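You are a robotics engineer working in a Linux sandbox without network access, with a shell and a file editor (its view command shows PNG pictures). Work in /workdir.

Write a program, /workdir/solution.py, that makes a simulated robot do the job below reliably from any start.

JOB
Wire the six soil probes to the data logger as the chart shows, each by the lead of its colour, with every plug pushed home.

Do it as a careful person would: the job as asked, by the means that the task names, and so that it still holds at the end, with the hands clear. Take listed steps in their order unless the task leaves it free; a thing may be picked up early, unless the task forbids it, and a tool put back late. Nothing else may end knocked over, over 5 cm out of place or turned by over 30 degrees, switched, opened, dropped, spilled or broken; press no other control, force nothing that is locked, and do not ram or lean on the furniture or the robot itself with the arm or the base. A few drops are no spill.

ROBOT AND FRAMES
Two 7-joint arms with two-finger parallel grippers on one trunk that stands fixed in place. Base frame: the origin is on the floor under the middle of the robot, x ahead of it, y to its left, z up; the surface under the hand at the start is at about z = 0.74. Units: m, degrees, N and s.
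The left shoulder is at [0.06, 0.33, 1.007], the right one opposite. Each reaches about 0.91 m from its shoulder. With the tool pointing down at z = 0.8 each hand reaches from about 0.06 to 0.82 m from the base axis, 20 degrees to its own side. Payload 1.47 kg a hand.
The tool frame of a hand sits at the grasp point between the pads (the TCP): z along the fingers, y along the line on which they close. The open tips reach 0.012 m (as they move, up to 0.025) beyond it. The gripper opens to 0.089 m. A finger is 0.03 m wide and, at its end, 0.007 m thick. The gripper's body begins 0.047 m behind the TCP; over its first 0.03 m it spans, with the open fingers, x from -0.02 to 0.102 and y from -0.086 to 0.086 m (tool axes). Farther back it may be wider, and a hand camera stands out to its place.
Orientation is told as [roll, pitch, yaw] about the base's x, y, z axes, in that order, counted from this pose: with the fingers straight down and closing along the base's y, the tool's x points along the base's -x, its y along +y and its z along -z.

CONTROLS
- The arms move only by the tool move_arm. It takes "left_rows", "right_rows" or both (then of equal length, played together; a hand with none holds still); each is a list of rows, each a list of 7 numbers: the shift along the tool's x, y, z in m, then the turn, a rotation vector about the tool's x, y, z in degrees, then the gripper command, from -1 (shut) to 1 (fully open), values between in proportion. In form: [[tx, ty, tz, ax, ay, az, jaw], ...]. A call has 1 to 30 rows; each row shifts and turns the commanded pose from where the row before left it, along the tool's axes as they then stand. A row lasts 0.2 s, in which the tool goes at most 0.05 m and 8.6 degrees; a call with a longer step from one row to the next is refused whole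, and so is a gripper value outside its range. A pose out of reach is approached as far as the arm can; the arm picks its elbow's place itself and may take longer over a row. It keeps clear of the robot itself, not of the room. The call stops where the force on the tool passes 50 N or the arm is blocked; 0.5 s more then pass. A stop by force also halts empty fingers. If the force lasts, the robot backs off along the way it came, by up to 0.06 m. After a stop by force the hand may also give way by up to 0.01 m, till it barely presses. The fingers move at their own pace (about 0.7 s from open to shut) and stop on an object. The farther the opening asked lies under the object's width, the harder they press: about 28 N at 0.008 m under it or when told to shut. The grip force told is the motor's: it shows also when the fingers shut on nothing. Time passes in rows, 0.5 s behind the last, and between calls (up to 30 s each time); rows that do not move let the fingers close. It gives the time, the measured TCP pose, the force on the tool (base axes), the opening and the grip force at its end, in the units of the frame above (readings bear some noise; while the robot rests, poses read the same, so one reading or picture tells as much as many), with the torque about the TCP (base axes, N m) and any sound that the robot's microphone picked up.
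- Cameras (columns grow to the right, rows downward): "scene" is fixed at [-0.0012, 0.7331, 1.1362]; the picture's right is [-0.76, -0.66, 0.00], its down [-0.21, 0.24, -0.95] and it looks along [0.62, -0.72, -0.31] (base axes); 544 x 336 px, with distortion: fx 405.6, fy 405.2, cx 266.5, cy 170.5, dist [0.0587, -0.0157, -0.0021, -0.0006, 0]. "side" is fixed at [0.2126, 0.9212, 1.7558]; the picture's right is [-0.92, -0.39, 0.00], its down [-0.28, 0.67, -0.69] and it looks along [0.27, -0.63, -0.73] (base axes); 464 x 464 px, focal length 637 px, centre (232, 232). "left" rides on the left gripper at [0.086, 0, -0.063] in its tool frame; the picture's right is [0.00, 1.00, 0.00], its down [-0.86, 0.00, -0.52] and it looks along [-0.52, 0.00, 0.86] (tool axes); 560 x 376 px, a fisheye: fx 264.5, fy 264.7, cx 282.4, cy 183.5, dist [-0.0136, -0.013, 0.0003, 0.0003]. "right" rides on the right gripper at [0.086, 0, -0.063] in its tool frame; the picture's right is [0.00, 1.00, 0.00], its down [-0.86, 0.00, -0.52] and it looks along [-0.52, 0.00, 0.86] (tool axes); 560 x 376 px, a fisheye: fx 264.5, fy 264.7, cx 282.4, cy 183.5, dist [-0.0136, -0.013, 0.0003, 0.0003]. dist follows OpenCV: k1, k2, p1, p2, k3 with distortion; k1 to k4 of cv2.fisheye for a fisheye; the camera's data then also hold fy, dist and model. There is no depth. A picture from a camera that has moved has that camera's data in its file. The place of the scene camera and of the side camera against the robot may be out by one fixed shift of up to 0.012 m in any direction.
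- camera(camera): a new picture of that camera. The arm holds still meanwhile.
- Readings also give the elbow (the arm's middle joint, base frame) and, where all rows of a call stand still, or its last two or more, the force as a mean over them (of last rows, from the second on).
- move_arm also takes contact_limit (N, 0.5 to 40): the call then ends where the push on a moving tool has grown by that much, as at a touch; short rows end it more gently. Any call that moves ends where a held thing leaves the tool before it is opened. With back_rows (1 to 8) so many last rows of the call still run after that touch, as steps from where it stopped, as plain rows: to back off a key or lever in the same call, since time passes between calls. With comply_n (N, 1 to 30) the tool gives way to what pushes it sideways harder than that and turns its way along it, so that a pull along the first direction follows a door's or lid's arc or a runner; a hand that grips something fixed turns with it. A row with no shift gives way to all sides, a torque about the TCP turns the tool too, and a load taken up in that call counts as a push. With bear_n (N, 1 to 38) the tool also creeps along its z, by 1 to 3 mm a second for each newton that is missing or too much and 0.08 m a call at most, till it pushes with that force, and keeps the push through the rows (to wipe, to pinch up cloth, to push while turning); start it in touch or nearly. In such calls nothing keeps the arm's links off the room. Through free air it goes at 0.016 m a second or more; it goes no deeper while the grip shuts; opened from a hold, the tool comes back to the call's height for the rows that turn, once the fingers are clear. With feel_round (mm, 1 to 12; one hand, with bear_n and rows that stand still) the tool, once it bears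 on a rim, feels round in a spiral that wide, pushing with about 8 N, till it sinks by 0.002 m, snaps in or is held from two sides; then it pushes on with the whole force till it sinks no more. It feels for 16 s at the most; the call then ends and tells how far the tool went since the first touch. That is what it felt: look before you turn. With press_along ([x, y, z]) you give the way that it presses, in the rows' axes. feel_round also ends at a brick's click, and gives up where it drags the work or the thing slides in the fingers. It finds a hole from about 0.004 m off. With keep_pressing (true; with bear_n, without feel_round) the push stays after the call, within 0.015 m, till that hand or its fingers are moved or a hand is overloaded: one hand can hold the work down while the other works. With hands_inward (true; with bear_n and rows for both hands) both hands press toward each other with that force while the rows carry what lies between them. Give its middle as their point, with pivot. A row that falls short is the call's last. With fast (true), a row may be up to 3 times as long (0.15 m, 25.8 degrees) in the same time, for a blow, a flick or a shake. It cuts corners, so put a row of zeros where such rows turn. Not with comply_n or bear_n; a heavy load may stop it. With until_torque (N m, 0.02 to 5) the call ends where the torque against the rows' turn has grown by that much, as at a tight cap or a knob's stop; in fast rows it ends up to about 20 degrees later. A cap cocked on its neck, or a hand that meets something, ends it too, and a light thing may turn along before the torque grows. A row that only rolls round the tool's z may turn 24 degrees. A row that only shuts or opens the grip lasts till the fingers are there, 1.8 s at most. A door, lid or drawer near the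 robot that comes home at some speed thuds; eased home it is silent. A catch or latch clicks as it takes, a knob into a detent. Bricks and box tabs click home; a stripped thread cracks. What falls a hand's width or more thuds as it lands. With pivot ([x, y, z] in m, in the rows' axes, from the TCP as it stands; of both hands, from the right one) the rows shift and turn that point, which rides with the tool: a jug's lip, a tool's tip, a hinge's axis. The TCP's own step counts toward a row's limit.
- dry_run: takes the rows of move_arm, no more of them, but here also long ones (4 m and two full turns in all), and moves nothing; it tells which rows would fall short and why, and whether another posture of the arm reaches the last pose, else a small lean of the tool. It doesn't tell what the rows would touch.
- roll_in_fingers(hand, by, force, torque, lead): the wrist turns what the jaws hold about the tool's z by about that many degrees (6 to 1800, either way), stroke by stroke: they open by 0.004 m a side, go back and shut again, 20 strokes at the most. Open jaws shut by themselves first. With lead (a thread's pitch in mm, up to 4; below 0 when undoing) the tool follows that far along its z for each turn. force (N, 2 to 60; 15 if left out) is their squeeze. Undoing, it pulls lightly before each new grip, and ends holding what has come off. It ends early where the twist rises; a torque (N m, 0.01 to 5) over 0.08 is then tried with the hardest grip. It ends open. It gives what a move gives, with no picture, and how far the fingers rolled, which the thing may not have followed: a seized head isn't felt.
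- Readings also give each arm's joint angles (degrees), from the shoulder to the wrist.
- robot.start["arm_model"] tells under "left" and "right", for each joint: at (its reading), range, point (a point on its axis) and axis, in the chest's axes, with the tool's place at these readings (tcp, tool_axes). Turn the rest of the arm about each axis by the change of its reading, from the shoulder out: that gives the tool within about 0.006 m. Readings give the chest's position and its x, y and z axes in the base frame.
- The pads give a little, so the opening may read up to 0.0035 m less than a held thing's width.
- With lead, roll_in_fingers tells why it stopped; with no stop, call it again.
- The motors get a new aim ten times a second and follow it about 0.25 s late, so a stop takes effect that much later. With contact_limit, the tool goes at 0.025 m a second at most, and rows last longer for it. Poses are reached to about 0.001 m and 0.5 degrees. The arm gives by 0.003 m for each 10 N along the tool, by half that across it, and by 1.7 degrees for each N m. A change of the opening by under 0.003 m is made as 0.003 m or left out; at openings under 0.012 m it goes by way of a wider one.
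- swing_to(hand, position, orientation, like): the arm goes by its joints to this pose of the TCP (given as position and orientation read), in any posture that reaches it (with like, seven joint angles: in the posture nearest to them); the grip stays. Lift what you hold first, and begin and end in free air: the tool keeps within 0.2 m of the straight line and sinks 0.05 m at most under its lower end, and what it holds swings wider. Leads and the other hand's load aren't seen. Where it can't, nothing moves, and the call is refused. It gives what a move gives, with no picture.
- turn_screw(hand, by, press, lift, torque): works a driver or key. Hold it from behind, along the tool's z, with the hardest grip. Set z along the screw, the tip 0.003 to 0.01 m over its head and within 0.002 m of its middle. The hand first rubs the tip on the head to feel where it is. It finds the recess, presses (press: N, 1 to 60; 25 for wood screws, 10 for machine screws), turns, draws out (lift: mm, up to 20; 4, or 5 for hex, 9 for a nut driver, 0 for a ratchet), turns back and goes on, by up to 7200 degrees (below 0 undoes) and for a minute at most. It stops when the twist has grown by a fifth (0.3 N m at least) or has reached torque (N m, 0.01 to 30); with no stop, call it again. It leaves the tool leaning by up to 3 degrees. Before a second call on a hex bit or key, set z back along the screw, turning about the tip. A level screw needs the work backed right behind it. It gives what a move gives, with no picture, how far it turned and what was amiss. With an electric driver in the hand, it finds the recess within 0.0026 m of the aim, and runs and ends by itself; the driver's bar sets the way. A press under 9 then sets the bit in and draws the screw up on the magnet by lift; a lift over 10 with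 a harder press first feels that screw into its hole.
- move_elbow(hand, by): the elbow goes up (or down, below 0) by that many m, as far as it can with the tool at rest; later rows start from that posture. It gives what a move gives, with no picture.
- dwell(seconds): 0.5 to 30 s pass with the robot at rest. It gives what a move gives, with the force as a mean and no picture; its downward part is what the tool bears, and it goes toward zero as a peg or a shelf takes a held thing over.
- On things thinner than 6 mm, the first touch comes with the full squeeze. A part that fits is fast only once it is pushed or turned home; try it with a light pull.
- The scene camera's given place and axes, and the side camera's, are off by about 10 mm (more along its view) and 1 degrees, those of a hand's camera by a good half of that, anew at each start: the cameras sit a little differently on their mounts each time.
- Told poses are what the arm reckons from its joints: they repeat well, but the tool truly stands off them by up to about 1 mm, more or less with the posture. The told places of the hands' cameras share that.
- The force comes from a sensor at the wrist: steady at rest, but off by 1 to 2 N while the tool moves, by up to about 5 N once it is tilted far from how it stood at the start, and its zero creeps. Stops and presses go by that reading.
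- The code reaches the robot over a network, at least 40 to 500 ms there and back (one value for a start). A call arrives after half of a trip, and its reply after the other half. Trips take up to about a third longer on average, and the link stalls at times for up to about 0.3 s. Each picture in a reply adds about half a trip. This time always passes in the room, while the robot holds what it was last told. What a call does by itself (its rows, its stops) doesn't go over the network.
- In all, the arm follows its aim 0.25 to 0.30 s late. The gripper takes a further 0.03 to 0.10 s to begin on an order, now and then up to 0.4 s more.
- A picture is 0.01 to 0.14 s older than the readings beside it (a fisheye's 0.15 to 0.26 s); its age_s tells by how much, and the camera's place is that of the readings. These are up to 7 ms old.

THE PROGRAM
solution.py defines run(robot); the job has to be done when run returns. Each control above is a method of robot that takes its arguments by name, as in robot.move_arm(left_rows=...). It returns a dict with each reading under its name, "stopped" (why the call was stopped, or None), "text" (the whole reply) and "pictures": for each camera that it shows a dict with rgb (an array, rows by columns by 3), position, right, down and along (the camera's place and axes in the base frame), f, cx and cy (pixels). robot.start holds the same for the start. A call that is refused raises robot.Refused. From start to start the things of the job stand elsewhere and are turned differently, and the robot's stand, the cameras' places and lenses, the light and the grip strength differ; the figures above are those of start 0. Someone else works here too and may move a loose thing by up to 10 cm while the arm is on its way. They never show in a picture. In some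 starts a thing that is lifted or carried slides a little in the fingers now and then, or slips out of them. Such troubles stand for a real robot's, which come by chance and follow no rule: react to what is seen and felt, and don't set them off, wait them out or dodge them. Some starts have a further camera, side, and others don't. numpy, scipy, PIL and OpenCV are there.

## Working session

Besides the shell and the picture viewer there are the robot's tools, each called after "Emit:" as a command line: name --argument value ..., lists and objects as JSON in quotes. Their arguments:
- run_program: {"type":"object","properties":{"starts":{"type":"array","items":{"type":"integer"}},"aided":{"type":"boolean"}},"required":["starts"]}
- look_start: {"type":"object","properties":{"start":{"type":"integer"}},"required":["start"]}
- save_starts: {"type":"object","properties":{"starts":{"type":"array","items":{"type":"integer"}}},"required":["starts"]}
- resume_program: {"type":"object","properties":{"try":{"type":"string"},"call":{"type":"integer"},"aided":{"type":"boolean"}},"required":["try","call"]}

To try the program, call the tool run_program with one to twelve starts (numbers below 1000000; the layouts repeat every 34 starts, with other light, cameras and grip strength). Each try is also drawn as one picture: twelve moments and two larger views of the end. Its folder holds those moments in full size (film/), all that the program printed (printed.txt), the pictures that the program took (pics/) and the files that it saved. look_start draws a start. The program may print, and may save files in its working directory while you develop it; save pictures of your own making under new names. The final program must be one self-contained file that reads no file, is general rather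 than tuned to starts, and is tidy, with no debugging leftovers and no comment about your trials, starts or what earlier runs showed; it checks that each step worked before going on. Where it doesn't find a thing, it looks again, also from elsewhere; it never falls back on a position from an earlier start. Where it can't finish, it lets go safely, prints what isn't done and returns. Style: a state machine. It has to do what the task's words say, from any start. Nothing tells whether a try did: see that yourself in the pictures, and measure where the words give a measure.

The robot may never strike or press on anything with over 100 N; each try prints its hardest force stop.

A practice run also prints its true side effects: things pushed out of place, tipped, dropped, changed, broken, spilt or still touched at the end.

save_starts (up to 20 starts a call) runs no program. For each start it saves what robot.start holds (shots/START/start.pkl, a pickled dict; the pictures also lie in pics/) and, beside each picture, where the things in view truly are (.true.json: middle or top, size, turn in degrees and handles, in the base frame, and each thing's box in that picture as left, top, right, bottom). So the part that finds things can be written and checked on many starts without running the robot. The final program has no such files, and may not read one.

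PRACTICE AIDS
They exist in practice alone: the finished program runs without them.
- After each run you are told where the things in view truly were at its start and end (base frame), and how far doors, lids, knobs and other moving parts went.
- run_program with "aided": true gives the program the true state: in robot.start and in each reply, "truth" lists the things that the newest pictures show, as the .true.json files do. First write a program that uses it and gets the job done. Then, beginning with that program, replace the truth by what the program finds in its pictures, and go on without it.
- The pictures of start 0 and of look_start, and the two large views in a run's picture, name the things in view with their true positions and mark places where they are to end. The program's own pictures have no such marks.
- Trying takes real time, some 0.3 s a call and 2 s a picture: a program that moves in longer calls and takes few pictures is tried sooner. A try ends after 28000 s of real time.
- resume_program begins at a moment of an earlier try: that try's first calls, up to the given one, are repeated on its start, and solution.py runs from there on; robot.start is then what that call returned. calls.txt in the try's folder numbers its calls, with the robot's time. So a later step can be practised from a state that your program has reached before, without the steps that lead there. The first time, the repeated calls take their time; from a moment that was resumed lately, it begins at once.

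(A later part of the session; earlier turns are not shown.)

```bash
cd /workdir && cat src/p3_plugs.py src/p2_sockets.py src/dev_wrap.py
```

```text
# ---------------------------------------------------------------- the plugs

BARREL_RADIUS = 0.0065
BARREL_HALF = 0.014
BOOT_LENGTH = 0.010
PIN_LENGTH = 0.014
PLUG_PROFILE = np.array([  # along the plug, and its radius there
    [-0.02, 0.0045], [-0.01, 0.007], [-0.003, 0.007], [0.003, 0.007], [0.01, 0.007], [0.02, 0.003], [0.026, 0.003]])
PLUG_SPAN = np.arange(-52, 53, 2)  # millimetres from the barrel's middle toward the pin
PLUG_SPACING = 0.011  # two plugs can't lie closer than this
MAP_STEP = 0.0015
HUES = {  # log(red / green) and log(blue / green), counted from the grey of the table
    "red": (0.86, -0.07), "yellow": (0.10, -0.82), "green": (-0.57, -0.46),
    "blue": (-0.45, 0.57), "purple": (0.45, 0.75), "white": (0.0, 0.0),
}


@dataclass
class Plug:
    """The middle of a plug's barrel and the way that its pin points."""
    colour: str
    middle: np.ndarray
    yaw: float
    rise: float = 0.0
    score: float = 0.0
    clutter: np.ndarray = field(default_factory=lambda: np.zeros(len(PLUG_SPAN)))  # how much other leads are in the way

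    @property
    def axis(self):
        return heading(self.yaw, self.rise)

    @property
    def tip(self):
        return self.middle + self.axis * (BARREL_HALF + PIN_LENGTH)

    def distance(self, points):
        """How far the points are from the plug's boot, barrel and pin."""
        spine = self.middle + np.outer(PLUG_PROFILE[:, 0], self.axis)
        return (norm(points[..., None, :] - spine) - PLUG_PROFILE[:, 1]).min(-1)

    def moved(self, change):
        """Shifted forward, to the left and up, then turned by a yaw and a rise."""
        shift = np.column_stack([heading(self.yaw), heading(self.yaw + np.pi / 2), UP]) @ change[:3]
        return replace(self, middle=self.middle + shift, yaw=wrap(self.yaw + change[3]), rise=self.rise + change[4])

    def seen_from(self, place, frame):
        """The plug in the frame that has this origin and these axes."""
        x, y, z = self.axis @ frame
        return replace(self, middle=(self.middle - place) @ frame, yaw=np.arctan2(y, x), rise=np.arcsin(z))

    def outline(self, eye, rays, blur):
        """How far each ray meets the plug's colour (barrel and cable), and how far its black boot."""
        slope = rays @ self.axis
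        steep = np.sqrt(1 - slope ** 2)
        offset = self.middle - eye
        nearest = (slope * (rays @ offset) - offset @ self.axis) / steep ** 2
        miss = np.abs(np.cross(rays, self.axis) @ offset) / steep

        def meets(start, end, radius):
            inside = np.sqrt(np.maximum(radius ** 2 - miss ** 2, 0)) * np.abs(slope)
            return (expit((radius - miss) / blur) * expit(((nearest - start) * steep + inside) / blur)
                    * expit(((end - nearest) * steep + inside) / blur))

        back = -BARREL_HALF - BOOT_LENGTH
        barrel = meets(-BARREL_HALF, BARREL_HALF, BARREL_RADIUS)
        boot = meets(back, -BARREL_HALF, np.interp(nearest, [back, -BARREL_HALF], [0.003, 0.0045]))
        cable = meets(back - 0.02, back, 0.002)
        from_behind = slope > 0
        boot = boot * (1 - np.where(from_behind, cable, barrel))
        return np.maximum(barrel, cable) * (1 - boot), boot


def disc(diameter, step):
    size = 2 * round(diameter / step / 2) + 1
    return cv2.getStructuringElement(cv2.MORPH_ELLIPSE, (size, size))


def ramp(values, low, high):
    return np.clip((values - low) / (high - low), 0, 1).astype(np.float32)


def table_grid(boxes):
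    """Points over the table in front of the boxes, as high as the axis of a lying plug."""
    middle = boxes[LOGGER].middle - (SOCKET_HEIGHT - BARREL_RADIUS) * UP
    return grid(middle, heading(0), heading(np.pi / 2), np.arange(-0.33, 0.06, MAP_STEP), np.arange(-0.54, 0.54, MAP_STEP))


def open_table(view, points, boxes):
    """Which points the view shows steeply enough, and with no box in the way."""
    back = view.place - points
    visible = view.shows(points) & (unit(back)[..., 2] > 0.55)
    for box in boxes:
        for height in np.arange(0, 0.14, 0.025):
            visible &= box.distance(points + back * height / back[..., 2:]) > 0.004
    return visible


def colour_maps(view, points, step):
    """For a level grid of points: how far each shows each lead's colour, and the black of a boot."""
    log = (np.log(view.sample(points) + 6) - view.grey).astype(np.float32)
    red, blue = log[..., 0] - log[..., 1], log[..., 2] - log[..., 1]
    maps = {}
    for colour, (hue_red, hue_blue) in HUES.items():
        strength = hue_red ** 2 + hue_blue ** 2
        if strength:
            along, aside = red * hue_red + blue * hue_blue, red * hue_blue - blue * hue_red
            maps[colour] = ramp((along - np.abs(aside)) / strength, 0.1, 0.7)
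    light = cv2.GaussianBlur(log.mean(2), (0, 0), 0.0005 / step)
    around = cv2.medianBlur((50 * np.clip(light + 3, 0, 5)).astype(np.uint8), len(disc(0.04, step))) / 50 - 3
    maps["white"] = (ramp(cv2.morphologyEx(light, cv2.MORPH_TOPHAT, disc(0.021, step)), 0.06, 0.25)
                     * ramp(light - around, 0.02, 0.14) * ramp(np.hypot(red, blue), 0.4, 0.25))
    dark = cv2.morphologyEx(log.max(2), cv2.MORPH_BLACKHAT, disc(0.017, step))
    maps["black"] = ramp(dark, 0.3, 1.1) * ramp(np.hypot(red, blue), 0.9, 0.4)
    return maps


def distinct(plugs):
    """The best seen of the plugs that stand for the same thing, the best first."""
    kept = []
    for plug in sorted(plugs, key=lambda plug: -plug.score):
        if all(norm(plug.middle - other.middle) > PLUG_SPACING for other in kept):
            kept.append(plug)
    return kept


def find_plugs(maps, points, step, colour):
    """The plugs of a colour in the maps of a grid whose columns follow x and whose rows follow y."""
    own, others = maps[colour], sum(maps[name] for name in HUES if name != colour)
    rows, columns = np.nonzero(cv2.GaussianBlur(own, (0, 0), 0.003 / step) > 0.6)
    yaws = np.arange(0, 2 * np.pi, 10 * DEG)

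    def samples(image, along, aside, places=np.s_[:], turns=np.s_[:]):
        """For each place and yaw: a map at these millimetres along and beside the plug."""
        offsets = np.multiply.outer(np.exp(1j * yaws[turns]), np.add.outer(along, 1j * np.array(aside))) / (1000 * step)
        spots = np.round(np.add.outer((columns + 1j * rows)[places], offsets))
        return image[np.clip(spots.imag.astype(int), 0, points.shape[0] - 1),
                     np.clip(spots.real.astype(int), 0, points.shape[1] - 1)]

    def share(image, along, aside):
        return samples(image, along, aside).mean((-2, -1))

    def clutter(place, turn):
        over, beside = (samples(others, PLUG_SPAN, aside, place, turn).mean(-1)
                        for aside in ([-2, 0, 2], [-17, -13, -9, 9, 13, 17]))
        return ramp(over, 0.5, 0.8) + 0.12 * beside

    barrel = share(own, np.linspace(-12, 12, 7), [-4, 0, 4])
    spill = (share(own, np.linspace(-12, 12, 5), [-11, 11]) + share(own, [-21, 21], [-5, 5])) / 2
    boot = 0.4 + 0.5 * ramp(share(maps["black"], [-22, -20, -18], [-1.5, 1.5]), 0.1, 0.7)
    scores = barrel * (1 - spill) * (boot + 0.1 * share(own, [-29, -33], [0]))
    return distinct([Plug(colour, points[rows[i], columns[i]], wrap(yaws[k]), 0.0, scores[i, k], clutter(i, k))
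                     for i, k in enumerate(scores.argmax(1)) if scores[i, k] > 0.5])


def fit_plug(views, plug, leeway):
    """Fits the plug's outline to the views. `leeway` is how far off it may be, as in Plug.moved.

    The score of the result is the share of the expected colour and black that the views show.
    """
    step, patches = 0.0006, []
    for view in views:
        points = grid(plug.middle, plug.axis, heading(plug.yaw + np.pi / 2),
                      np.arange(-0.05, 0.04, step), np.arange(-0.025, 0.025, step))
        maps, window = colour_maps(view, points, step), np.s_[21:-9, 20:-20]
        blur = 0.6 * norm(plug.middle - view.place) / view.focal[0]
        patches.append((view.place, unit(points[window] - view.place), blur,
                        np.array([maps[plug.colour][window], maps["black"][window]])))

    def compare(change):
        return [(np.array(plug.moved(change).outline(*sight)), seen) for *sight, seen in patches]

    def residuals(change):
        return np.r_[np.concatenate([(drawn - seen).ravel() for drawn, seen in compare(change)]), 2 * change / leeway]

    change = least_squares(residuals, np.zeros(5), x_scale=[0.001] * 3 + [0.05] * 2, ftol=1e-4, max_nfev=25).x
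    shares = [(drawn * seen).sum((1, 2)) / (drawn ** 2).sum((1, 2)) for drawn, seen in compare(change)]
    return replace(plug.moved(change), score=float(np.min(np.array(shares) @ [0.7, 0.3])))


# ---------------------------------------------------------------- the logger and the planters

TABLE_Z = 0.74
SOCKET_HEIGHT = 0.045
LABEL_HEIGHT = 0.022  # over the socket
FACE_STEP = 0.0005
LOGGER = 1  # the boxes are listed from left to right


@dataclass
class Box:
    """The logger or a planter: its socket row's middle, and the yaw of the way into the sockets."""
    kind: str
    middle: np.ndarray
    yaw: float
    labels: list = field(default_factory=list)

    SHAPES = {  # sockets, their pitch, and the width, depth and height over all
        "logger": (6, 0.045, 0.285, 0.11, 0.088),
        "planter": (3, 0.070, 0.200, 0.11, 0.135),
    }

    @property
    def inward(self):
        return heading(self.yaw)

    @property
    def across(self):
        return heading(self.yaw - np.pi / 2)

    @property
    def sockets(self):
        count, pitch = self.SHAPES[self.kind][:2]
        return self.middle + np.outer((np.arange(count) - (count - 1) / 2) * pitch, self.across)

    @property
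    def marks(self):
        """The sockets, then their labels."""
        return np.vstack([self.sockets, self.sockets + LABEL_HEIGHT * UP])

    def moved(self, change):
        return replace(self, middle=self.middle + change[:3], yaw=self.yaw + change[3])

    def face(self, centre, half):
        """A square grid of points on the face."""
        span = np.arange(-round(half / FACE_STEP), round(half / FACE_STEP) + 1) * FACE_STEP
        return grid(centre, self.across, -UP, span, span)

    def distance(self, points):
        """How far the points are from the box; below zero inside it."""
        size = np.array(self.SHAPES[self.kind][2:])
        centre = self.middle + self.inward * size[1] / 2 + UP * (size[2] / 2 - SOCKET_HEIGHT)
        beyond = np.abs((points - centre) @ np.column_stack([self.across, self.inward, UP])) - size / 2
        return norm(np.maximum(beyond, 0)) + np.minimum(beyond.max(-1), 0)


def likeness(image, model):
    match = cv2.matchTemplate(image.astype(np.float32), model.astype(np.float32), cv2.TM_CCOEFF_NORMED)
    return np.pad(np.nan_to_num(match), len(model) // 2)


def ring_likeness(patch, kind, step):
    """How much each place of a head-on picture of a box's face looks like a socket's ring."""
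    half = round(0.0105 / step)
    radius = np.hypot(*np.mgrid[-half:half + 1, -half:half + 1]) * step
    ring, hole = (expit((r - radius) / 0.0007) for r in (0.008, 0.0026))
    if kind == "logger":
        image, model = patch.mean(2) / (patch.mean() + 1), ring - hole
    else:
        log = np.log(patch + 8)
        image = np.dstack([log[..., 0] - log[..., 2], 0.6 * log[..., 0]])
        model = np.dstack([ring - 0.6 * hole, -0.2 * ring - 0.6 * hole])
    return likeness(image, model)


def find_boxes(view, kind):
    """All boxes of a kind whose whole socket row is in view, the clearest first."""
    z = TABLE_Z + SOCKET_HEIGHT
    rings = []
    for x in np.arange(view.place[0] + 0.1, 0.88, 0.04):
        points = grid(np.array([x, view.place[1], z]), heading(-np.pi / 2), -UP,
                      np.arange(-0.5, 0.5, 0.001), np.arange(-0.04, 0.04, 0.001))
        match = ring_likeness(view.sample(points), kind, 0.001)
        for peak in zip(*np.nonzero((match > 0.62) & (match == maximum_filter(match, 9)))):
            ray = points[peak] - view.place
            place = view.place + ray * (z - view.place[2]) / ray[2]
            if abs(place[0] - x) < 0.03:
                rings.append((match[peak], place))
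    scores, places = [], []
    for score, place in sorted(rings, key=lambda ring: -ring[0]):
        if all(norm(place - other) > 0.008 for other in places):
            scores.append(score)
            places.append(place)
    count, pitch = Box.SHAPES[kind][:2]
    found = []
    for first in places:
        for last in places:
            span = last - first
            yaw = np.arctan2(span[0], -span[1])
            if abs(norm(span) / (pitch * (count - 1)) - 1) < 0.1 and abs(yaw) < 45 * DEG:
                misses = norm(np.linspace(first, last, count)[:, None] - np.array(places))
                if misses.min(1).max() < 0.006:
                    found.append((np.take(scores, misses.argmin(1)).mean(), Box(kind, (first + last) / 2, yaw)))
    return [box for _, box in sorted(found, key=lambda entry: -entry[0])]


def find_mark(view, box, place, reach, label=None):
    """The pixel of the socket ring, or of the given label, within reach of its expected place, or None."""
    ray = place - view.place
    if not view.shows(place) or unit(ray) @ box.inward < 0.4 or norm(ray) > 0.6:
        return None
    points = box.face(place, reach + 0.0125)
    patch = view.sample(points)
    match = ring_likeness(patch, box.kind, FACE_STEP) if label is None else likeness(patch.mean(2), label)
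    i, j = np.unravel_index(match.argmax(), match.shape)
    if match[i, j] < (0.72 if label is None else 0.82) or match[i - 1:i + 2, j - 1:j + 2].min() <= 0:
        return None
    down, right = ((a - c) / (2 * (a - 2 * b + c) - 1e-9)
                   for a, b, c in (match[i - 1:i + 2, j], match[i, j - 1:j + 2]))
    return view.pixel(points[i, j] + FACE_STEP * (right * box.across - down * UP))


def find_marks(view, box, reach, filled=()):
    """The numbers and the pixels of those of the box's marks that the view shows."""
    models = [None] * len(box.sockets) + box.labels
    pixels = [None if i in filled else find_mark(view, box, place, reach, model)
              for i, (place, model) in enumerate(zip(box.marks, models))]
    seen = [i for i, pixel in enumerate(pixels) if pixel is not None]
    return seen, np.array([pixels[i] for i in seen]).reshape(-1, 2)


def learn_labels(views, box):
    """Pictures of the labels over the sockets, which stay in sight when the sockets are filled."""
    labels = []
    for socket in box.sockets:
        patches = [view.sample(box.face(socket + LABEL_HEIGHT * UP, 0.012)).mean(2)
                   for view in views if find_mark(view, box, socket, 0.002) is not None]
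        if not patches:
            raise Trouble(f"a socket of a {box.kind} is not in sight")
        labels.append(np.median([(patch - patch.mean()) / (patch.std() + 1) for patch in patches], 0))
    return labels


def track_box(view, box, filled):
    """The box where the view shows it, if that is near where it was. Else None."""
    change = np.zeros(3)

    def moved(change):
        return box.moved(np.insert(change, 2, 0))

    def misses(change):
        return view.pixel(moved(change).marks[seen]) - pixels

    for reach in (0.014, 0.004):
        seen, pixels = find_marks(view, moved(change), reach, filled)
        if not seen:
            return None
        change = least_squares(lambda x: np.r_[misses(x).ravel() / 0.4, x / [0.005, 0.005, 0.01]],
                               change, loss="soft_l1", x_scale=0.001).x
    sure = len(seen) > 1 or norm(change[:2]) < 0.003
    return moved(change) if sure and np.median(norm(misses(change))) < 1.5 else None


def search_box(view, box):
    """The box at the place round about where its row of labels fits best."""
    best, found = 0, box
    offsets = np.round((box.sockets - box.middle) @ box.across * 1000).astype(int)
    sideways = np.arange(-0.27, 0.27, 0.001)
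    for ahead in np.arange(-0.12, 0.121, 0.005):
        for turn in np.arange(-30, 31, 6) * DEG:
            guess = box.moved([*ahead * box.inward, turn])
            strip = view.sample(grid(guess.middle + LABEL_HEIGHT * UP, guess.across, -UP, sideways,
                                     np.arange(-0.015, 0.0151, 0.001))).mean(2)
            match = sum(np.roll(likeness(strip, label[::2, ::2]).max(0), -offset)
                        for label, offset in zip(box.labels, offsets))
            if match.max() > best:
                best, found = match.max(), guess.moved([*sideways[match.argmax()] * guess.across, 0])
    return found


def calibrate(views, boxes):
    """Fits the boxes' places and the cameras' mounts to all views.

    Returns the boxes, the mounts by hand, and for each view the misses of its rings in pixels.
    """
    def unpack(x):
        mounts = dict(zip(HANDS, x[:12].reshape(2, 6)))
        for view in views:
            view.remount(mounts[view.hand])
        return [box.moved(change) for box, change in zip(boxes, x[12:].reshape(-1, 4))], mounts

    def misses(x):
        sockets = [box.sockets for box in unpack(x)[0]]
        return [np.vstack([view.pixel(row[seen]) - pixels for row, (seen, pixels) in zip(sockets, found)])
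                for view, found in zip(views, rings)]

    def residuals(x):
        return np.r_[np.vstack(misses(x)).ravel() / 0.4, x[:12] / np.tile(np.repeat([0.006, 0.012], 3), 2),
                     x[12:] / 0.05]

    x = np.zeros(12 + 4 * len(boxes))
    for reach in (0.016, 0.006, 0.003):
        fitted = unpack(x)[0]
        rings = [[find_marks(view, box, reach) for box in fitted] for view in views]
        x = least_squares(residuals, x, loss="cauchy", x_scale=0.001).x
    return *unpack(x), [norm(miss) for miss in misses(x)]




# DEV ONLY
import pickle as _pickle, time as _time, contextlib as _ctx, traceback as _tb, sys as _sys
class _Logged:
    def __init__(s, robot):
        s._r = robot; s.start = robot.start; s.Refused = robot.Refused; s.log = []; s._keep('start', {}, robot.start)
    def _keep(s, name, k, r):
        c = dict(r); c['pictures'] = {h: {a: (cv2.imencode('.png', np.ascontiguousarray(b))[1] if a == 'rgb' else b) for a, b in p.items()} for h, p in (r.get('pictures') or {}).items() if h in HANDS}
        s.log.append((name, k, c))
    def __getattr__(s, name):
        f = getattr(s._r, name)
        def call(**k):
            try: r = f(**k)
            except s._r.Refused as e:
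                s.log.append((name, k, str(e))); print(f'  #{len(s.log)-1} {name} REFUSED {e}'); raise
            s._keep(name, k, r); n = len(s.log) - 1
            h = k.get('hand') or ('left' if 'left_rows' in k else 'right')
            if name == 'camera': print(f'  #{n} camera {k["camera"]}')
            elif name == 'dry_run': print(f'  #{n} dry', r['text'][:300].replace('\n', ' | '))
            else:
                extra = [l[:60] for l in r['text'].split('\n') if not l.startswith(('left_', 'right_', 'chest', 'time_s')) and 'joints allow' not in l]
                print(f'  #{n} {name[:5]} {h[0]} {len(k.get(h+"_rows", []))}', r[h+'_position'], r[h+'_orientation'], 'q', np.round(r[h+'_joint angles']).astype(int).tolist(), 'F', r[h+'_contact_force'], 'gap', r[h+'_finger_gap'], 't', r['time_s'], '>> ' + ' | '.join(extra) if extra else '')
            return r
        return call
import os as _os, zlib as _zlib, io as _io
class _P(_pickle.Pickler):
    def persistent_id(s, o):
        if isinstance(o, _Logged): return 'robot'
        if isinstance(o, dict) and 'left_position' in o: return 'readings'
        if isinstance(o, np.ndarray) and o.dtype == float and o.ndim == 3 and o.shape[1] > 200: return ('points', o[0, 0].copy(), o.shape)
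        if isinstance(o, State): return ('state', o.name)
        if isinstance(o, type) and o.__module__ == Job.__module__: return ('class', o.__name__)
class _U(_pickle.Unpickler):
    def persistent_load(s, p):
        if p == 'robot': return s.robot
        if p == 'readings': return s.readings
        if p[0] == 'state': return State[p[1]]
        if p[0] == 'class': return globals()[p[1]]
        return grid(p[1], heading(0), heading(np.pi / 2), np.arange(p[2][1]) * MAP_STEP, np.arange(p[2][0]) * MAP_STEP)
def _snap(job, state):
    _os.makedirs('snap', exist_ok=True); b = _io.BytesIO(); _P(b).dump((job, state, list((k, v) for k, v in job.arm.readings.items() if k != 'pictures')))
    open(f'snap/{len(job.arm.robot.log) - 1}.pkl', 'wb').write(_zlib.compress(b.getvalue(), 1))
def _unsnap(robot, run, call):
    u = _U(_io.BytesIO(_zlib.decompress(open(f'/workdir/runs/{run}/snap/{call}.pkl', 'rb').read()))); u.robot = robot; u.readings = {}
    job, state, items = u.load(); u.readings.update(items); return job, state
_step = Job.step
def _logged_step(s, state):
    r = s.route; t = _time.process_time(); np.set_printoptions(precision=4, suppress=True, linewidth=200)
    d = ''
    if state.name in ('LOOK', 'GRIP', 'RAKE') and r:
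        p = r.plug; d = f"{p.colour} {p.middle} yaw {p.yaw/DEG:.0f} sc {p.score:.2f} c {r.cost:.2f} > {r.socket.box}.{r.socket.number} {r.arm.hand} sw {r.posture.swivel/DEG:.0f} grip {r.grip and tuple(vars(r.grip).values())} roll {r.roll/DEG:.0f}" + ('' if r.spot is None else f" spot {r.spot.middle} {r.spot.yaw/DEG:.0f}")
    if state.name == 'PLAN': d = ' '.join(f'[{b.middle[0]:.4f} {b.middle[1]:.4f} {b.middle[2]:.4f} {b.yaw/DEG:.1f}]' for b in s.bench.boxes)
    print(' ==', state.name, d, f'(cpu {t:.0f})')
    _snap(s, state)
    return _step(s, state)
Job.step = _logged_step
_run = run
if 'RESUME' in globals():
    def _run(robot):
        job, state = _unsnap(robot, *RESUME[:2]); robot.log += [robot.log[0]] * RESUME[1]; n = 0
        while state is not State.END and n < RESUME[2]: state = job.step(state); n += 1
def run(robot):
    r = _Logged(robot); t = _time.time()
    with open('out.txt', 'w', buffering=1) as f, _ctx.redirect_stdout(f):
        try: _run(r)
        except Exception: _tb.print_exc(file=f)
    _pickle.dump(r.log, open('log.pkl', 'wb'))
    L = [l for l in open('out.txt') if not l.startswith(' ')]
    print(''.join(l for l in L if not l.startswith('Not done'))[-400:], sum(l.startswith('Not done') for l in L), 'not done', len(r.log), 'calls', round(_time.time() - t), 's')
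```

```bash
cd /workdir && cat lg.sh sl.py pw.py show.py; ./lg.sh 059_start29 280 315 230
```

```text
#!/bin/bash
# lg.sh RUN from to : compact log
awk -v a=$2 -v b=$3 '/^  #/{n=substr($1,2)+0} n>=a&&n<=b' runs/$1*/out.txt | sed -E 's/q \[([^]]*), (-?[0-9]+)\]/q7 \2/; s/stopped in row ([0-9]+) \((left|right) hand\): the force on the tool ch[a-z ]*/STOP\1/; s/move_ //; s/, / /g' | cut -c1-${4:-170}
import sys,re,glob
run=sys.argv[1]; a=int(sys.argv[2]) if len(sys.argv)>2 else 0; b=int(sys.argv[3]) if len(sys.argv)>3 else 99999
n=0; last=None; push=[]; line=''
def flush():
    global line
    if line: print(line)
    line=''
for l in open(sorted(glob.glob(f'/workdir/runs/{run}'))[-1]+'/out.txt'):
    m=re.match(r'  #(\d+)',l)
    if m:
        n=int(m.group(1))
        if a<=n<=b and 'left the t' in l: line+=' SLIP'
        if a<=n<=b and 'snap' in l: line+=' SNAP'
        continue
    l=re.sub(r' +',' ',re.sub(r' \(cpu.*','',l.rstrip()))
    if l.startswith(' == PLAN'):
        v=[[float(x) for x in g.split()] for g in re.findall(r'\[(.*?)\]',l)]
        if last is None: last=v; print('boxes',[(round(x[0],3),round(x[1],3),x[3]) for x in v])
        for i,(p,q) in enumerate(zip(last,v)):
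            if abs(p[0]-q[0])+abs(p[1]-q[1])>0.002 or abs(p[3]-q[3])>1:
                if a<=n<=b: line+=f' BOX{i} {1000*(q[0]-p[0]):+.0f} {1000*(q[1]-p[1]):+.0f} {q[3]-p[3]:+.1f}'
                last[i]=q
        continue
    if not a<=n<=b: continue
    if l.startswith((' == GRIP',' == RAKE')):
        flush(); m=re.match(r' == (\w+) (\w+) \[ ?(\S+) (\S+) \S+ ?\] yaw (\S+) sc (\S+) c (\S+) > (\S+) (\w)\w+ sw (\S+) grip (.*?) roll (\S+)( spot)?',l); g=m.groups()
        line=f"{n} {g[1]} {float(g[2]):.3f},{float(g[3]):.3f},{g[4]} c{g[6]} >{g[7]} {g[8]}{g[9]} {g[10].replace(' ','') if g[0]=='GRIP' else 'RAKE'}"+(f' r{g[11]}' if g[11]!='0' else '')+(' relay' if g[12] else '')
    elif l.startswith(' depth'): line+=f' d{float(l.split()[1])*1000:.1f}'
    elif l.startswith(' push'): line+=f' {float(l.split()[2]):.1f}'
    elif l.startswith(' moved'): line+=f' MOVED{float(l.split()[1])*1000:.0f}'
    elif l.startswith((' == SEARCH',' == INSPECT',' == FINISH')): line+=' '+l.split()[1]
    elif not l.startswith(' '): line+=f' !{n} '+l[:70]
flush()
import sys,re
from dev import *
run=sys.argv[1]; a,b=int(sys.argv[2]),int(sys.argv[3]); L=log(run); F0=None
for i in range(a,b+1):
    n,k,r=L[i]
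    if n!='move_arm': continue
    h='left' if 'left_rows' in k else 'right'
    P=np.array(r[h+'_position']);F=np.array(r[h+'_contact_force']);M=np.array(r[h+'_wrist_torque'])
    if F0 is None: P0,F0,M0=P,F,M
    f=F-F0; m=M-M0+np.cross([-0.030,0,0.018],f)
    print(i,np.round((P-P0)*1000,1),r[h+'_orientation'],np.round(f,1),np.round(m,2),r[h+'_finger_gap'],np.round(r[h+'_joint angles']).astype(int),' '.join(l[:70] for l in r['text'].split('\n') if not l.startswith(('left_', 'right_', 'chest', 'time_s'))))
import sys
from dev import *
run=sys.argv[1]; ns=[int(a) for a in sys.argv[2].split(',')]; crop=eval(sys.argv[3]) if len(sys.argv)>3 else None; sc=float(sys.argv[4]) if len(sys.argv)>4 else 1
V={v.n:v for v in views(run)}
ims=[V[n].rgb if not crop else V[n].rgb[crop[1]:crop[3],crop[0]:crop[2]] for n in ns]
ims=[label(cv2.resize(i[::-1,::-1],None,fx=sc,fy=sc,interpolation=cv2.INTER_CUBIC),n) for i,n in zip(ims,ns)]
save(ims,max(1,min(len(ims),1200//ims[0].shape[1])))
  #280 camera left
 == CARRY  (cpu 67)
  #281 l 19 [0.5207 0.2247 0.8609] [0.3 -7.0 -1.9] q7 147 F [0.3 0.0 -0.4] gap 0.0128 t 676.3 
 == AIM  (cpu 67)
  #282 camera left
 == FEEL  (cpu 68)
  #283 l 5 [0.5359 0.224 0.8062] [-0.1 -7.1 -1.8] q7 144 F [0.2 0.0 -0.4] gap 0.0128 t 680.6 
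  #284 l 3 [0.5487 0.2234 0.8068] [-0.7 -6.5 -2.0] q7 145 F [-0.9 -0.5 -0.9] gap 0.0128 t 685.1 >> the left tool went since the first touch: [0.0066 -0.0002  | stopped in row 3 (left hand): it sank and bears again or is
  depth 0.008583363996310427 0.00046372750967333065 0.00028659751408244283
 == PUSH  (cpu 68)
  #285 l 8 [0.5502 0.2228 0.8062] [-0.7 -6.2 -2.0] q7 145 F [-9.3 -0.1 2.7] gap 0.0128 t 687.5 
  push 10.125 9.982217978810054 [-9.5 -0.1  3.1] [ 0.0005 -0.0302 -0.0128]
  #286 l 8 [0.5531 0.2232 0.8059] [-1.0 -6.8 -2.1] q7 145 F [-7.4 0.1 1.6] gap 0.0128 t 689.8 >> heard: snap
  push 10.875 13.101458139715515 [-7.6  0.1  2. ] [ 0.0167 -0.0429 -0.0035]
 == RELEASE  (cpu 68)
  #287 l 1 [0.5532 0.2231 0.806] [-0.8 -6.7 -2.2] q7 145 F [0.3 0.1 -0.4] gap 0.022 t 691.4 
  #288 l 5 [0.5311 0.2238 0.8515] [-0.6 -7.1 -2.2] q7 147 F [0.3 -0.1 -0.3] gap 0.022 t 693.1 
  #289 camera left
 == PLAN [0.6122 0.4322 0.7840 -0.2] [0.5779 0.1553 0.7846 -1.7] [0.5752 -0.1107 0.7849 -10.1] (cpu 68)
 == LOOK red [0.3037 0.1731 0.7462] yaw -110 sc 0.98 c 0.03 > 0.0 left sw -60 grip (7 0 9 0) roll 0 (cpu 69)
  #290 l 2 [0.5312 0.2238 0.9303] [-0.5 -7.2 -2.2] q7 151 F [0.4 0.2 -0.2] gap 0.022 t 695.4 
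  #291 l 16 [0.3078 0.1839 0.9299] [-0.1 -7.3 -109.7] q7 59 F [0.5 0.1 -0.4] gap 0.022 t 699.4 
  #292 camera left
 == GRIP red [0.2975 0.162  0.7462] yaw -134 sc 0.99 c 0.03 > 0.0 left sw -60 grip (7 0 9 0) roll 0 (cpu 70)
  #293 l 3 [0.3139 0.1785 0.8643] [0.1 -7.1 -134.1] q7 37 F [0.1 0.3 -0.8] gap 0.022 t 702.3 
  #294 l 4 [0.3089 0.1732 0.806] [0.0 -7.0 -134.0] q7 36 F [0.5 -0.1 -0.2] gap 0.022 t 705.8 
  #295 camera left
  #296 l 1 [0.3088 0.1731 0.7844] [-0.1 -11.2 -134.3] q7 32 F [0.1 -0.1 -0.8] gap 0.022 t 707.7 
  #297 l 6 [0.3072 0.1719 0.7726] [-0.1 -11.2 -134.3] q7 33 F [0.5 0.1 -0.3] gap 0.022 t 709.7 
  #298 l 12 [0.3069 0.1706 0.7677] [-0.1 -11.2 -134.3] q7 33 F [0.2 0.0 0.5] gap 0.022 t 712.2 >> STOP9
  #299 l 1 [0.3068 0.171 0.7685] [-0.1 -11.2 -134.3] q7 33 F [0.2 0.1 -0.5] gap 0.022 t 713.1 
  #300 l 1 [0.3069 0.1709 0.7686] [-0.1 -11.2 -134.3] q7 33 F [0.2 0.1 -0.4] gap 0.0128 t 714.3 
  #301 camera left
 == CARRY  (cpu 70)
  #302 l 25 [0.5523 0.5021 0.86] [-0.2 -6.8 0.0] q7 127 F [0.3 0.0 -0.4] gap 0.0128 t 736.3 
 == AIM  (cpu 70)
  #303 camera left
 == FEEL  (cpu 71)
  #304 l 5 [0.5687 0.5021 0.8048] [-0.1 -6.8 0.0] q7 124 F [0.3 0.0 -0.4] gap 0.0128 t 740.7 
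  #305 l 3 [0.5721 0.5007 0.8017] [-0.1 -6.4 -0.1] q7 125 F [-3.4 -1.1 -0.8] gap 0.0128 t 758.2 >> the left tool went since the first touch: [0.0004 -0.0015 
  depth -0.0008696079788565592 0.0012149899751336367 -0.004773885794453592
  #306 l 1 [0.5707 0.5036 0.8076] [0.0 -6.9 -0.3] q7 125 F [0.5 0.0 0.0] gap 0.0128 t 759.1 
  #307 l 3 [0.5798 0.5007 0.8035] [-1.6 -6.2 -0.1] q7 126 F [0.1 0.1 -0.2] gap 0.0128 t 775.3 >> the left tool went since the first touch: [0.0075 -0.0032  | stopped in row 3 (left hand): it sank and bears again or is
  depth 0.006750500942544546 0.0011909503182980761 -0.002973885794453568
 == PUSH  (cpu 71)
  #308 l 8 [0.5942 0.5007 0.8036] [-1.9 -5.2 0.2] q7 128 F [-5.6 0.4 0.4] gap 0.0128 t 777.6 
  push 10.0 20.748635183278648 [-5.9  0.4  0.8] [-0.0121  0.072   0.0069]
 == REGRIP  (cpu 71)
  #309 l 1 [0.5942 0.5004 0.8037] [-2.0 -5.2 0.1] q7 128 F [0.1 0.4 -0.4] gap 0.0216 t 779.2 
  #310 l 5 [0.571 0.5005 0.8481] [-1.8 -5.6 0.1] q7 130 F [0.5 -0.1 -0.3] gap 0.022 t 780.9 
  #311 camera left
  moved 0.00011442921444188786
  #312 l 4 [0.5848 0.5022 0.8063] [0.3 -7.0 -0.1] q7 127 F [0.4 0.1 0.0] gap 0.022 t 784.2 
  #313 l 1 [0.5848 0.5022 0.8063] [0.3 -7.0 -0.1] q7 127 F [0.4 -0.1 0.1] gap 0.0 t 785.3 
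REGRIP: the red plug has slipped out of the fingers
 == RECOVER  (cpu 71)
  #314 l 1 [0.5848 0.5022 0.8063] [0.3 -7.0 -0.1] q7 127 F [0.5 0.0 0.0] gap 0.022 t 786.7 
  #315 l 4 [0.5839 0.5024 0.9306] [0.4 -7.3 -0.1] q7 135 F [0.6 0.1 -0.2] gap 0.022 t 788.2 
```

```bash
cd /workdir && python3 sl.py 059_start0 | cut -c1-200 | head -70
```

```text
boxes [(0.674, 0.374, 20.5), (0.699, 0.098, -1.1), (0.674, -0.171, -9.1)]
40 purple 0.643,0.039,71 c0.06 >2.2 r-60 (7,-7,9,0) r7 d8.6 10.4 10.9 SNAP 14.6
64 purple 0.602,0.039,79 c0.02 >1.4 l10 (7,0,9,0) d8.3 10.3 SNAP 14.3
86 yellow 0.567,0.275,-105 c0.03 >1.0 l-60 (7,0,9,0) d8.1 9.2 9.8 SNAP 12.9
111 green 0.563,0.130,-68 c0.09 >1.3 l-60 (12,0,9,0) r-14 d9.4 11.4 SNAP 14.9
132 green 0.521,0.120,-55 c0.07 >0.2 l-60 (7,0,9,0) r-14 d9.4 10.1 10.9 SNAP 15.3
157 red 0.467,0.251,-86 c0.05 >0.0 l-60 (7,0,9,-2) d9.0 10.5 11.0 SNAP 15.1
179 red 0.430,0.202,-66 c0.06 >1.1 l-60 (12,0,9,0) d8.5 10.0 10.7 SNAP 14.7
202 blue 0.462,0.056,82 c0.03 >1.2 l10 (7,0,9,0) d8.2 SNAP 13.5
224 blue 0.396,0.102,92 c0.07 >2.0 l10 (12,0,9,0) r-7 d8.0 9.2 9.8 10.9 SNAP 14.1
249 yellow 0.487,0.227,-97 c0.20 >0.1 l-60 (0,0,-5,0) relay !255 GRIP: the fingers don't get the yellow plug alone
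259 white 0.531,-0.006,84 c0.24 >1.5 l-60 (0,0,-32,-2) relay
275 white 0.466,-0.009,91 c0.02 >1.5 l10 (12,0,9,0) d6.4 d7.5 9.6 SNAP 13.6
299 white 0.510,0.016,85 c0.20 >2.1 r-60 (0,0,-16,0) relay
314 white 0.464,0.039,90 c0.18 >2.1 r-60 (0,0,-5,0) relay
329 white 0.513,0.062,88 c0.07 >2.1 r-60 (7,0,9,0) r14 d9.7 SNAP 15.4
351 yellow 0.487,0.227,-97 c0.26 >0.1 l-60 (0,0,-32,0) relay
366 yellow 0.441,0.182,-98 c0.05 >0.1 l-60 (12,0,9,0) d8.5 13.3 SNAP 15.3 INSPECT FINISH
```

```bash
cd /workdir && python3 show.py 059_start29 292,295,301,303,311,282 "(130,100,430,376)" 1.35
```

```text
(no output)
```

View /workdir/v/a.png

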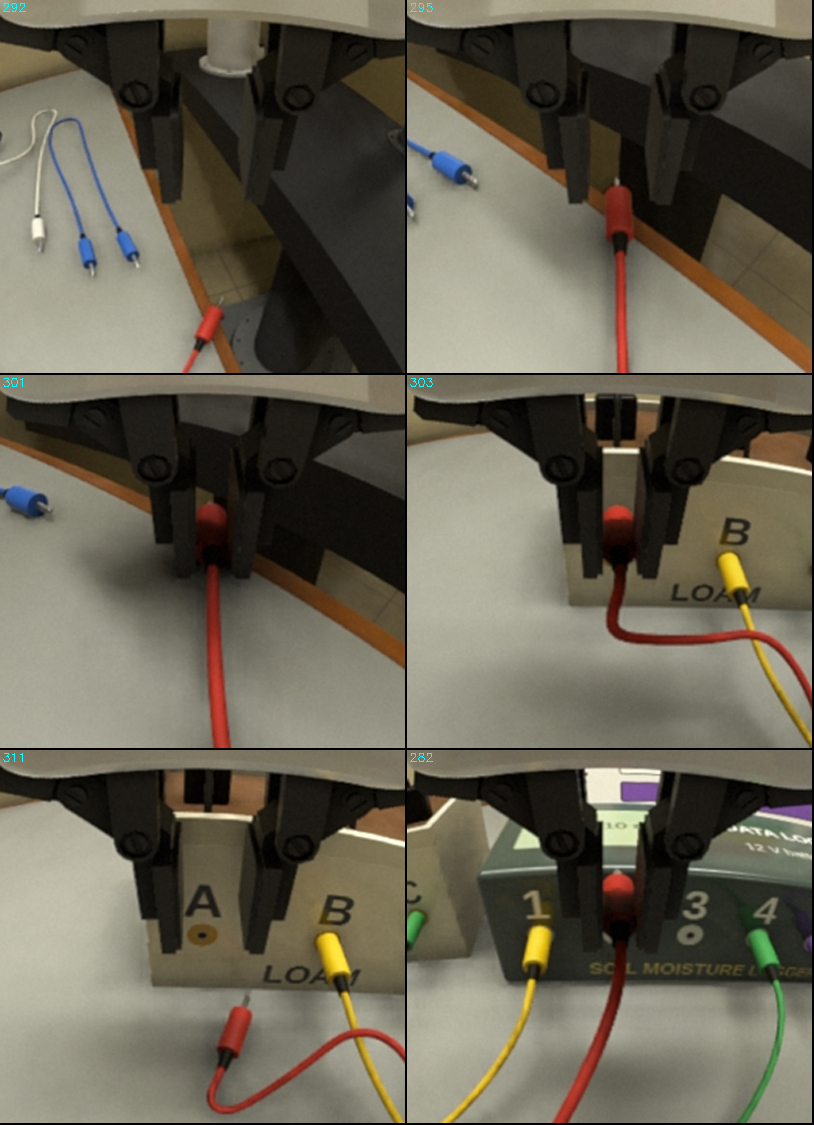

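```bash
cd /workdir && ./lg.sh 059_start25 138 162 200 | cut -c1-190; cat pushes.py
```

```text
  #138 l 14 [0.5248 0.035 0.7701] [-20.3 -0.2 81.7] q7 -29 F [-0.5 -0.4 0.2] gap 0.0125 t 327.0 
  #139 l 1 [0.5249 0.035 0.7702] [-20.3 -0.2 81.8] q7 -29 F [-0.7 -0.3 0.1] gap 0.0224 t 328.3 
 == LOOK white [0.5342 0.0428 0.7461] yaw 82 sc 1.00 c 0.04 > 1.5 left sw 10 grip (12 0 9 0) roll 0 (cpu 39)
  #140 l 5 [0.5246 0.0361 0.9294] [-20.2 -0.2 81.8] q7 -50 F [-0.4 -0.4 -0.1] gap 0.0224 t 330.3 
  #141 l 7 [0.532 0.0301 0.9306] [-0.2 -11.9 81.9] q7 -53 F [-0.4 -0.1 -0.5] gap 0.0224 t 332.5 
  #142 camera left
 == GRIP white [0.5338 0.0399 0.7461] yaw 86 sc 0.97 c 0.04 > 1.5 left sw 10 grip (12 0 9 0) roll 0 (cpu 41)
  #143 l 2 [0.5322 0.0052 0.8653] [-0.1 -11.7 85.8] q7 -46 F [-0.6 -0.2 -0.1] gap 0.0224 t 335.9 
  #144 l 4 [0.5327 0.0178 0.8063] [0.2 -12.1 85.8] q7 -44 F [-0.6 0.1 -0.8] gap 0.0224 t 339.4 
  #145 camera left
  #146 l 1 [0.5324 0.0233 0.7838] [0.2 -12.1 85.8] q7 -44 F [-0.9 0.1 -0.4] gap 0.0224 t 341.5 
  #147 l 6 [0.5326 0.0251 0.7723] [0.2 -12.1 85.8] q7 -43 F [-1.0 0.0 -0.4] gap 0.0224 t 343.5 
  #148 l 12 [0.5328 0.0263 0.7678] [0.0 -11.9 85.8] q7 -43 F [-0.5 0.2 -0.5] gap 0.0224 t 347.0 >> STOP12
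  #149 l 1 [0.5329 0.026 0.7686] [0.0 -11.9 85.8] q7 -43 F [-0.7 -0.3 -0.8] gap 0.0224 t 347.9 
  #150 l 1 [0.5329 0.026 0.7686] [0.0 -11.9 85.8] q7 -43 F [-0.6 0.1 -1.0] gap 0.0127 t 349.1 
  #151 camera left
 == CARRY  (cpu 42)
  #152 l 19 [0.5832 -0.1045 0.8612] [0.2 -12.0 -1.4] q7 -121 F [-0.7 -0.4 -0.5] gap 0.0127 t 360.3 
 == AIM  (cpu 42)
  #153 camera left
 == FEEL  (cpu 42)
  #154 l 5 [0.5995 -0.104 0.8057] [0.2 -12.0 -1.4] q7 -121 F [-0.7 -0.2 -0.4] gap 0.0127 t 364.8 
  #155 l 3 [0.6127 -0.1052 0.806] [0.2 -11.3 -1.7] q7 -124 F [-1.2 -0.8 0.3] gap 0.0127 t 370.0 >> the left tool went since the first touch: [0.007 -0.0001 0 | stopped in row 3 (left hand): 
  depth 0.009397929546252544 0.00020901660001412266 -0.00044883447439969526
 == PUSH  (cpu 42)
  #156 l 8 [0.6151 -0.1057 0.8055] [0.3 -10.4 -1.5] q7 -125 F [-10.7 4.0 2.1] gap 0.0127 t 372.4 
  push 10.0 11.455563222451694 [-10.    4.2   2.5] [-0.006   0.0313 -0.0003]
  #157 l 8 [0.6168 -0.1065 0.8053] [0.5 -10.1 -1.6] q7 -125 F [-11.1 2.5 1.6] gap 0.0127 t 374.8 
  push 10.75 13.058512741444416 [-10.4   2.7   2. ] [-0.055   0.0147  0.011 ]
  #158 l 8 [0.6184 -0.107 0.8053] [0.5 -9.9 -1.4] q7 -125 F [-11.3 1.3 1.6] gap 0.0127 t 377.3 
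  push 10.875 14.590347436996188 [-10.6   1.5   2. ] [-0.0216  0.045   0.0595]
  #159 l 8 [0.6205 -0.1074 0.8055] [0.4 -9.5 -1.4] q7 -126 F [-11.7 1.6 1.6] gap 0.0127 t 379.9 
  push 10.875 16.538194399486216 [-11.    1.8   2. ] [0.0456 0.0456 0.0036]
 == REGRIP  (cpu 42)
  #160 l 1 [0.6206 -0.1075 0.8056] [0.4 -9.4 -1.4] q7 -126 F [-0.5 -0.2 -0.3] gap 0.0216 t 381.7 
  #161 l 5 [0.6008 -0.1036 0.8514] [0.2 -10.1 -1.3] q7 -125 F [-0.9 -0.5 -0.6] gap 0.0216 t 383.5 
  #162 l 3 [0.5956 -0.1072 0.8506] [0.4 -9.4 -1.4] q7 -124 F [-0.7 -0.1 -0.4] gap 0.0216 t 384.8 
import sys,re
from dev import *
for run in sys.argv[1:]:
    txt=open(find(run)+'/out.txt').read().split('\n'); L=log(run); n=0; cur=None; out=[]
    for l in txt:
        m=re.match(r'  #(\d+)',l)
        if m: n=int(m.group(1))
        if l.startswith(' == GRIP'): g=re.search(r'> (\S+) (\w)\w+ sw (\S+) grip (.*?) roll (\S+)',l).groups()
        if l.startswith(' == '):
            if cur is not None:
                ks=[i for i in range(cur+1,n+1) if L[i][0]=='move_arm']; k=L[ks[0]][1]; h='left' if 'left_rows' in k else 'right'
                r0=L[cur-1][2] if L[cur-1][0]=='move_arm' else L[cur][2]; P0=np.array(L[cur][2][h+'_position']); F0=np.array(r0[h+'_contact_force']); M0=np.array(r0[h+'_wrist_torque'])
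                adv=[(np.array(L[i][2][h+'_position'])-P0)[0]*1000 for i in ks]
                i=ks[-2] if len(ks)>1 else ks[-1]
                f=np.array(L[i][2][h+'_contact_force'])-F0; m=np.array(L[i][2][h+'_wrist_torque'])-M0+np.cross([-0.030,0,0.018],f)
                print(run[-3:],cur,*g,'SNAP' if 'snap' in L[ks[-1]][2]['text'] else 'no  ',' '.join(f'{a:.1f}' for a in adv),'|',np.round(f,1),np.round(m,2), 'q4',round(L[i][2][h+'_joint angles'][3]))
                cur=None
            if l.startswith(' == PUSH'): cur=n
```

```bash
cd /workdir && python3 pushes.py 055_start0 055_start25 055_start29 055_start36 059_start0 | cut -c1-170 | head -60
```

```text
rt0 53 2.2 r -60 (7, -7, 9) 0 SNAP 1.9 2.4 6.4 | [-8.7  1.7  2.5] [-0.01  0.09 -0.06] q4 99
rt0 78 0.1 l -60 (7, 0, 9) 0 SNAP 2.0 3.9 6.0 | [-7.4 -2.8  2.4] [-0.01  0.03  0.07] q4 99
rt0 101 1.4 l 10 (7, 0, 9) 0 SNAP 1.5 3.0 5.9 | [-7.6  0.8  2.4] [ 0.03 -0.06  0.01] q4 72
rt0 124 1.0 l -60 (7, 0, 9) 0 SNAP 1.7 2.3 6.3 | [-8.8 -0.5  2.7] [ 0.03  0.02 -0.  ] q4 89
rt0 168 0.0 l -60 (7, 0, 9) 0 SNAP 0.4 1.0 1.3 3.1 5.1 | [-7.6 -3.4  2.9] [ 0.1  -0.02  0.09] q4 101
rt0 210 0.2 l 10 (12, 0, 9) 0 SNAP 2.8 3.9 8.0 | [-8.9 -1.3  0.7] [-0.07  0.    0.09] q4 101
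rt0 234 1.3 r -25 (12, 0, 9) 0 no   0.1 0.1 0.1 0.1 0.1 0.8 1.5 1.9 2.6 | [-9.8 -0.2  2. ] [ 0.04  0.09 -0.16] q4 29
rt0 269 1.3 l 10 (7, 0, 9) 0 SNAP 1.4 5.4 | [-9.4  2.2  4.2] [0.04 0.04 0.  ] q4 82
rt0 304 1.2 l 10 (7, 0, 9) 0 SNAP 1.2 1.9 2.4 5.5 | [-9.6  0.7  2.9] [0.12 0.07 0.02] q4 87
rt0 337 2.0 l 10 (12, 0, 9) 0 no   0.0 0.1 0.1 0.2 0.2 0.2 0.2 0.2 0.2 | [-8.4  4.   1.3] [ 0.04 -0.   -0.02] q4 28
rt0 370 2.0 r -25 (7, 0, 9) -7 SNAP 1.5 2.5 4.1 7.6 | [-6.9  0.8  2.7] [-0.05 -0.   -0.04] q4 82
t25 69 2.1 r -60 (7, 0, 9) 0 SNAP 1.2 1.7 2.1 2.7 3.1 4.6 7.2 | [-10.1   1.9   4. ] [-0.06 -0.07 -0.08] q4 117
t25 115 0.2 l -60 (7, 0, 9) 0 SNAP 1.0 2.1 2.8 3.7 6.9 | [-11.6  -0.6   3.4] [ 0.   -0.07  0.03] q4 112
t25 157 2.2 r -60 (7, 0, 9) 0 SNAP 1.5 2.7 5.6 | [-6.6  0.6  3. ] [-0.05  0.04 -0.05] q4 115
t25 181 0.1 l -60 (7, 0, 9) 0 SNAP 0.9 4.3 | [-8.5  0.1  2.4] [-0.    0.02  0.03] q4 116
t25 203 2.0 r -60 (7, 0, 9) 7 SNAP 1.7 2.3 6.2 | [-9.9  1.2  2.6] [-0.01  0.03 -0.05] q4 106
t25 241 1.3 r -25 (7, 0, 9) -7 SNAP 2.1 6.2 | [-9.8 -1.1  3.2] [-0.02  0.03 -0.06] q4 79
t25 262 1.0 r -25 (12, 0, 9) 0 no   8.5 12.2 | [-9.6 -9.5  5.7] [1.17 0.21 0.5 ] q4 26
t25 299 1.2 l 10 (7, 0, 9) 0 SNAP 1.4 2.0 5.8 | [-9.2  2.   3.6] [0.   0.12 0.04] q4 86
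t25 336 1.5 l 10 (7, 0, 9) 0 SNAP 2.4 6.5 | [-10.6   5.2   4.1] [ 0.04 -0.03  0.  ] q4 62
t25 357 1.4 l 10 (7, 0, 9) 0 SNAP 2.2 2.7 4.0 7.6 | [-9.   2.6  3. ] [-0.03  0.19 -0.01] q4 72
t29 70 1.0 l -60 (7, 0, 9) 0 SNAP 1.8 3.3 6.5 | [-8.1 -0.6  2.7] [-0.02  0.01 -0.01] q4 122
t29 93 2.1 l 10 (7, 0, 9) 0 SNAP 1.8 2.6 4.1 7.0 | [-8.7  2.8  2.7] [-0.03  0.13 -0.02] q4 83
t29 117 2.2 r -60 (12, 0, 9) 0 SNAP 2.1 2.7 6.5 | [-8.7  1.5  1.3] [ 0.03  0.12 -0.  ] q4 125
t29 155 0.2 l -60 (7, 0, 9) 0 SNAP 0.8 1.7 4.3 | [-10.2  -1.3   2.9] [ 0.03  0.1  -0.01] q4 114
t29 179 1.3 r -25 (7, 0, 9) 0 no   1.1 1.4 1.8 2.1 2.3 2.3 2.5 3.4 4.5 | [-11.7  -1.3   4.6] [-0.01  0.33  0.04] q4 77
t29 229 1.1 l -60 (7, 0, 9) 0 no   5.0 8.5 12.0 | [-6.9  0.8  2.3] [ 0.07  0.05 -0.01] q4 120
t29 254 1.1 l -60 (7, 0, 9) 0 no   4.4 8.4 12.6 | [-8.4  2.   2.7] [-0.04 -0.04 -0.04] q4 118
t29 278 1.1 l -60 (7, 0, 9) 0 no   4.8 8.0 9.7 | [-7.   2.5  3.5] [-0.02  0.05 -0.08] q4 115
t29 301 1.1 l -60 (7, 0, 9) 0 no   3.6 5.1 8.1 11.5 | [-9.8  2.7  3.9] [ 0.01  0.04 -0.1 ] q4 114
t29 345 0.1 l -60 (7, 0, 9) 0 SNAP 1.5 1.8 2.2 2.5 2.9 5.6 7.2 | [-8.3  0.4  1.9] [ 0.01  0.01 -0.02] q4 112
t29 391 2.0 l 10 (7, 0, 9) 0 SNAP 1.3 1.7 4.6 | [-8.7  4.1  4. ] [-0.05  0.05 -0.06] q4 95
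t29 413 1.2 l 10 (12, 0, 9) 0 no   2.2 4.4 6.0 9.0 11.3 | [-9.1  3.3  4.4] [ 0.    0.23 -0.03] q4 121
t29 438 1.2 l 10 (7, 0, 9) 7 no   2.1 3.8 4.9 6.9 8.8 11.5 | [-7.6  3.   3.9] [ 0.1   0.22 -0.07] q4 113
t36 69 2.2 r -60 (7, 0, 9) 0 SNAP 1.5 4.0 | [-9.   0.9  4.5] [ 0.09 -0.03  0.04] q4 113
rt0 53 2.2 r -60 (7, -7, 9, 0) 7 SNAP 2.0 2.5 6.4 | [-9.3  1.   2.5] [-0.01  0.13  0.  ] q4 103
rt0 77 1.4 l 10 (7, 0, 9, 0) 0 SNAP 2.0 6.1 | [-8.5  2.5  2.7] [-0.    0.04  0.02] q4 76
rt0 99 1.0 l -60 (7, 0, 9, 0) 0 SNAP 1.0 1.4 4.2 | [-7.9  0.9  0.7] [ 0.02 -0.1  -0.01] q4 92
rt0 124 1.3 l -60 (12, 0, 9, 0) -14 SNAP 1.9 5.5 | [-10.4   2.3   3.1] [-0.06  0.04 -0.11] q4 91
rt0 145 0.2 l -60 (7, 0, 9, 0) -14 SNAP 0.6 1.4 5.4 | [-11.3  -2.2   3.3] [ 0.04 -0.04  0.09] q4 97
rt0 170 0.0 l -60 (7, 0, 9, -2) 0 SNAP 1.3 1.8 5.5 | [-10.7  -4.2   2.5] [0.04 0.01 0.13] q4 104
rt0 192 1.1 l -60 (12, 0, 9, 0) 0 SNAP 1.5 2.3 6.1 | [-9.4  0.   1.3] [ 0.02 -0.02 -0.01] q4 94
rt0 215 1.2 l 10 (7, 0, 9, 0) 0 SNAP 5.1 | [-8.7  2.7  4.3] [-0.01  0.03 -0.02] q4 88
rt0 238 2.0 l 10 (12, 0, 9, 0) -7 SNAP 1.2 2.0 3.2 6.4 | [-9.7  4.6  1.4] [-0.    0.03 -0.09] q4 64
rt0 290 1.5 l 10 (12, 0, 9, 0) 0 SNAP 2.4 6.3 | [-10.    2.3   2.7] [0.04 0.04 0.02] q4 72
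rt0 342 2.1 r -60 (7, 0, 9, 0) 14 SNAP 5.9 | [-12.1   0.6   4.1] [-0.04  0.04  0.01] q4 98
rt0 379 0.1 l -60 (12, 0, 9, 0) 0 SNAP 4.4 6.7 | [-6.1 -2.2  0.5] [-0.01  0.08  0.06] q4 104
```

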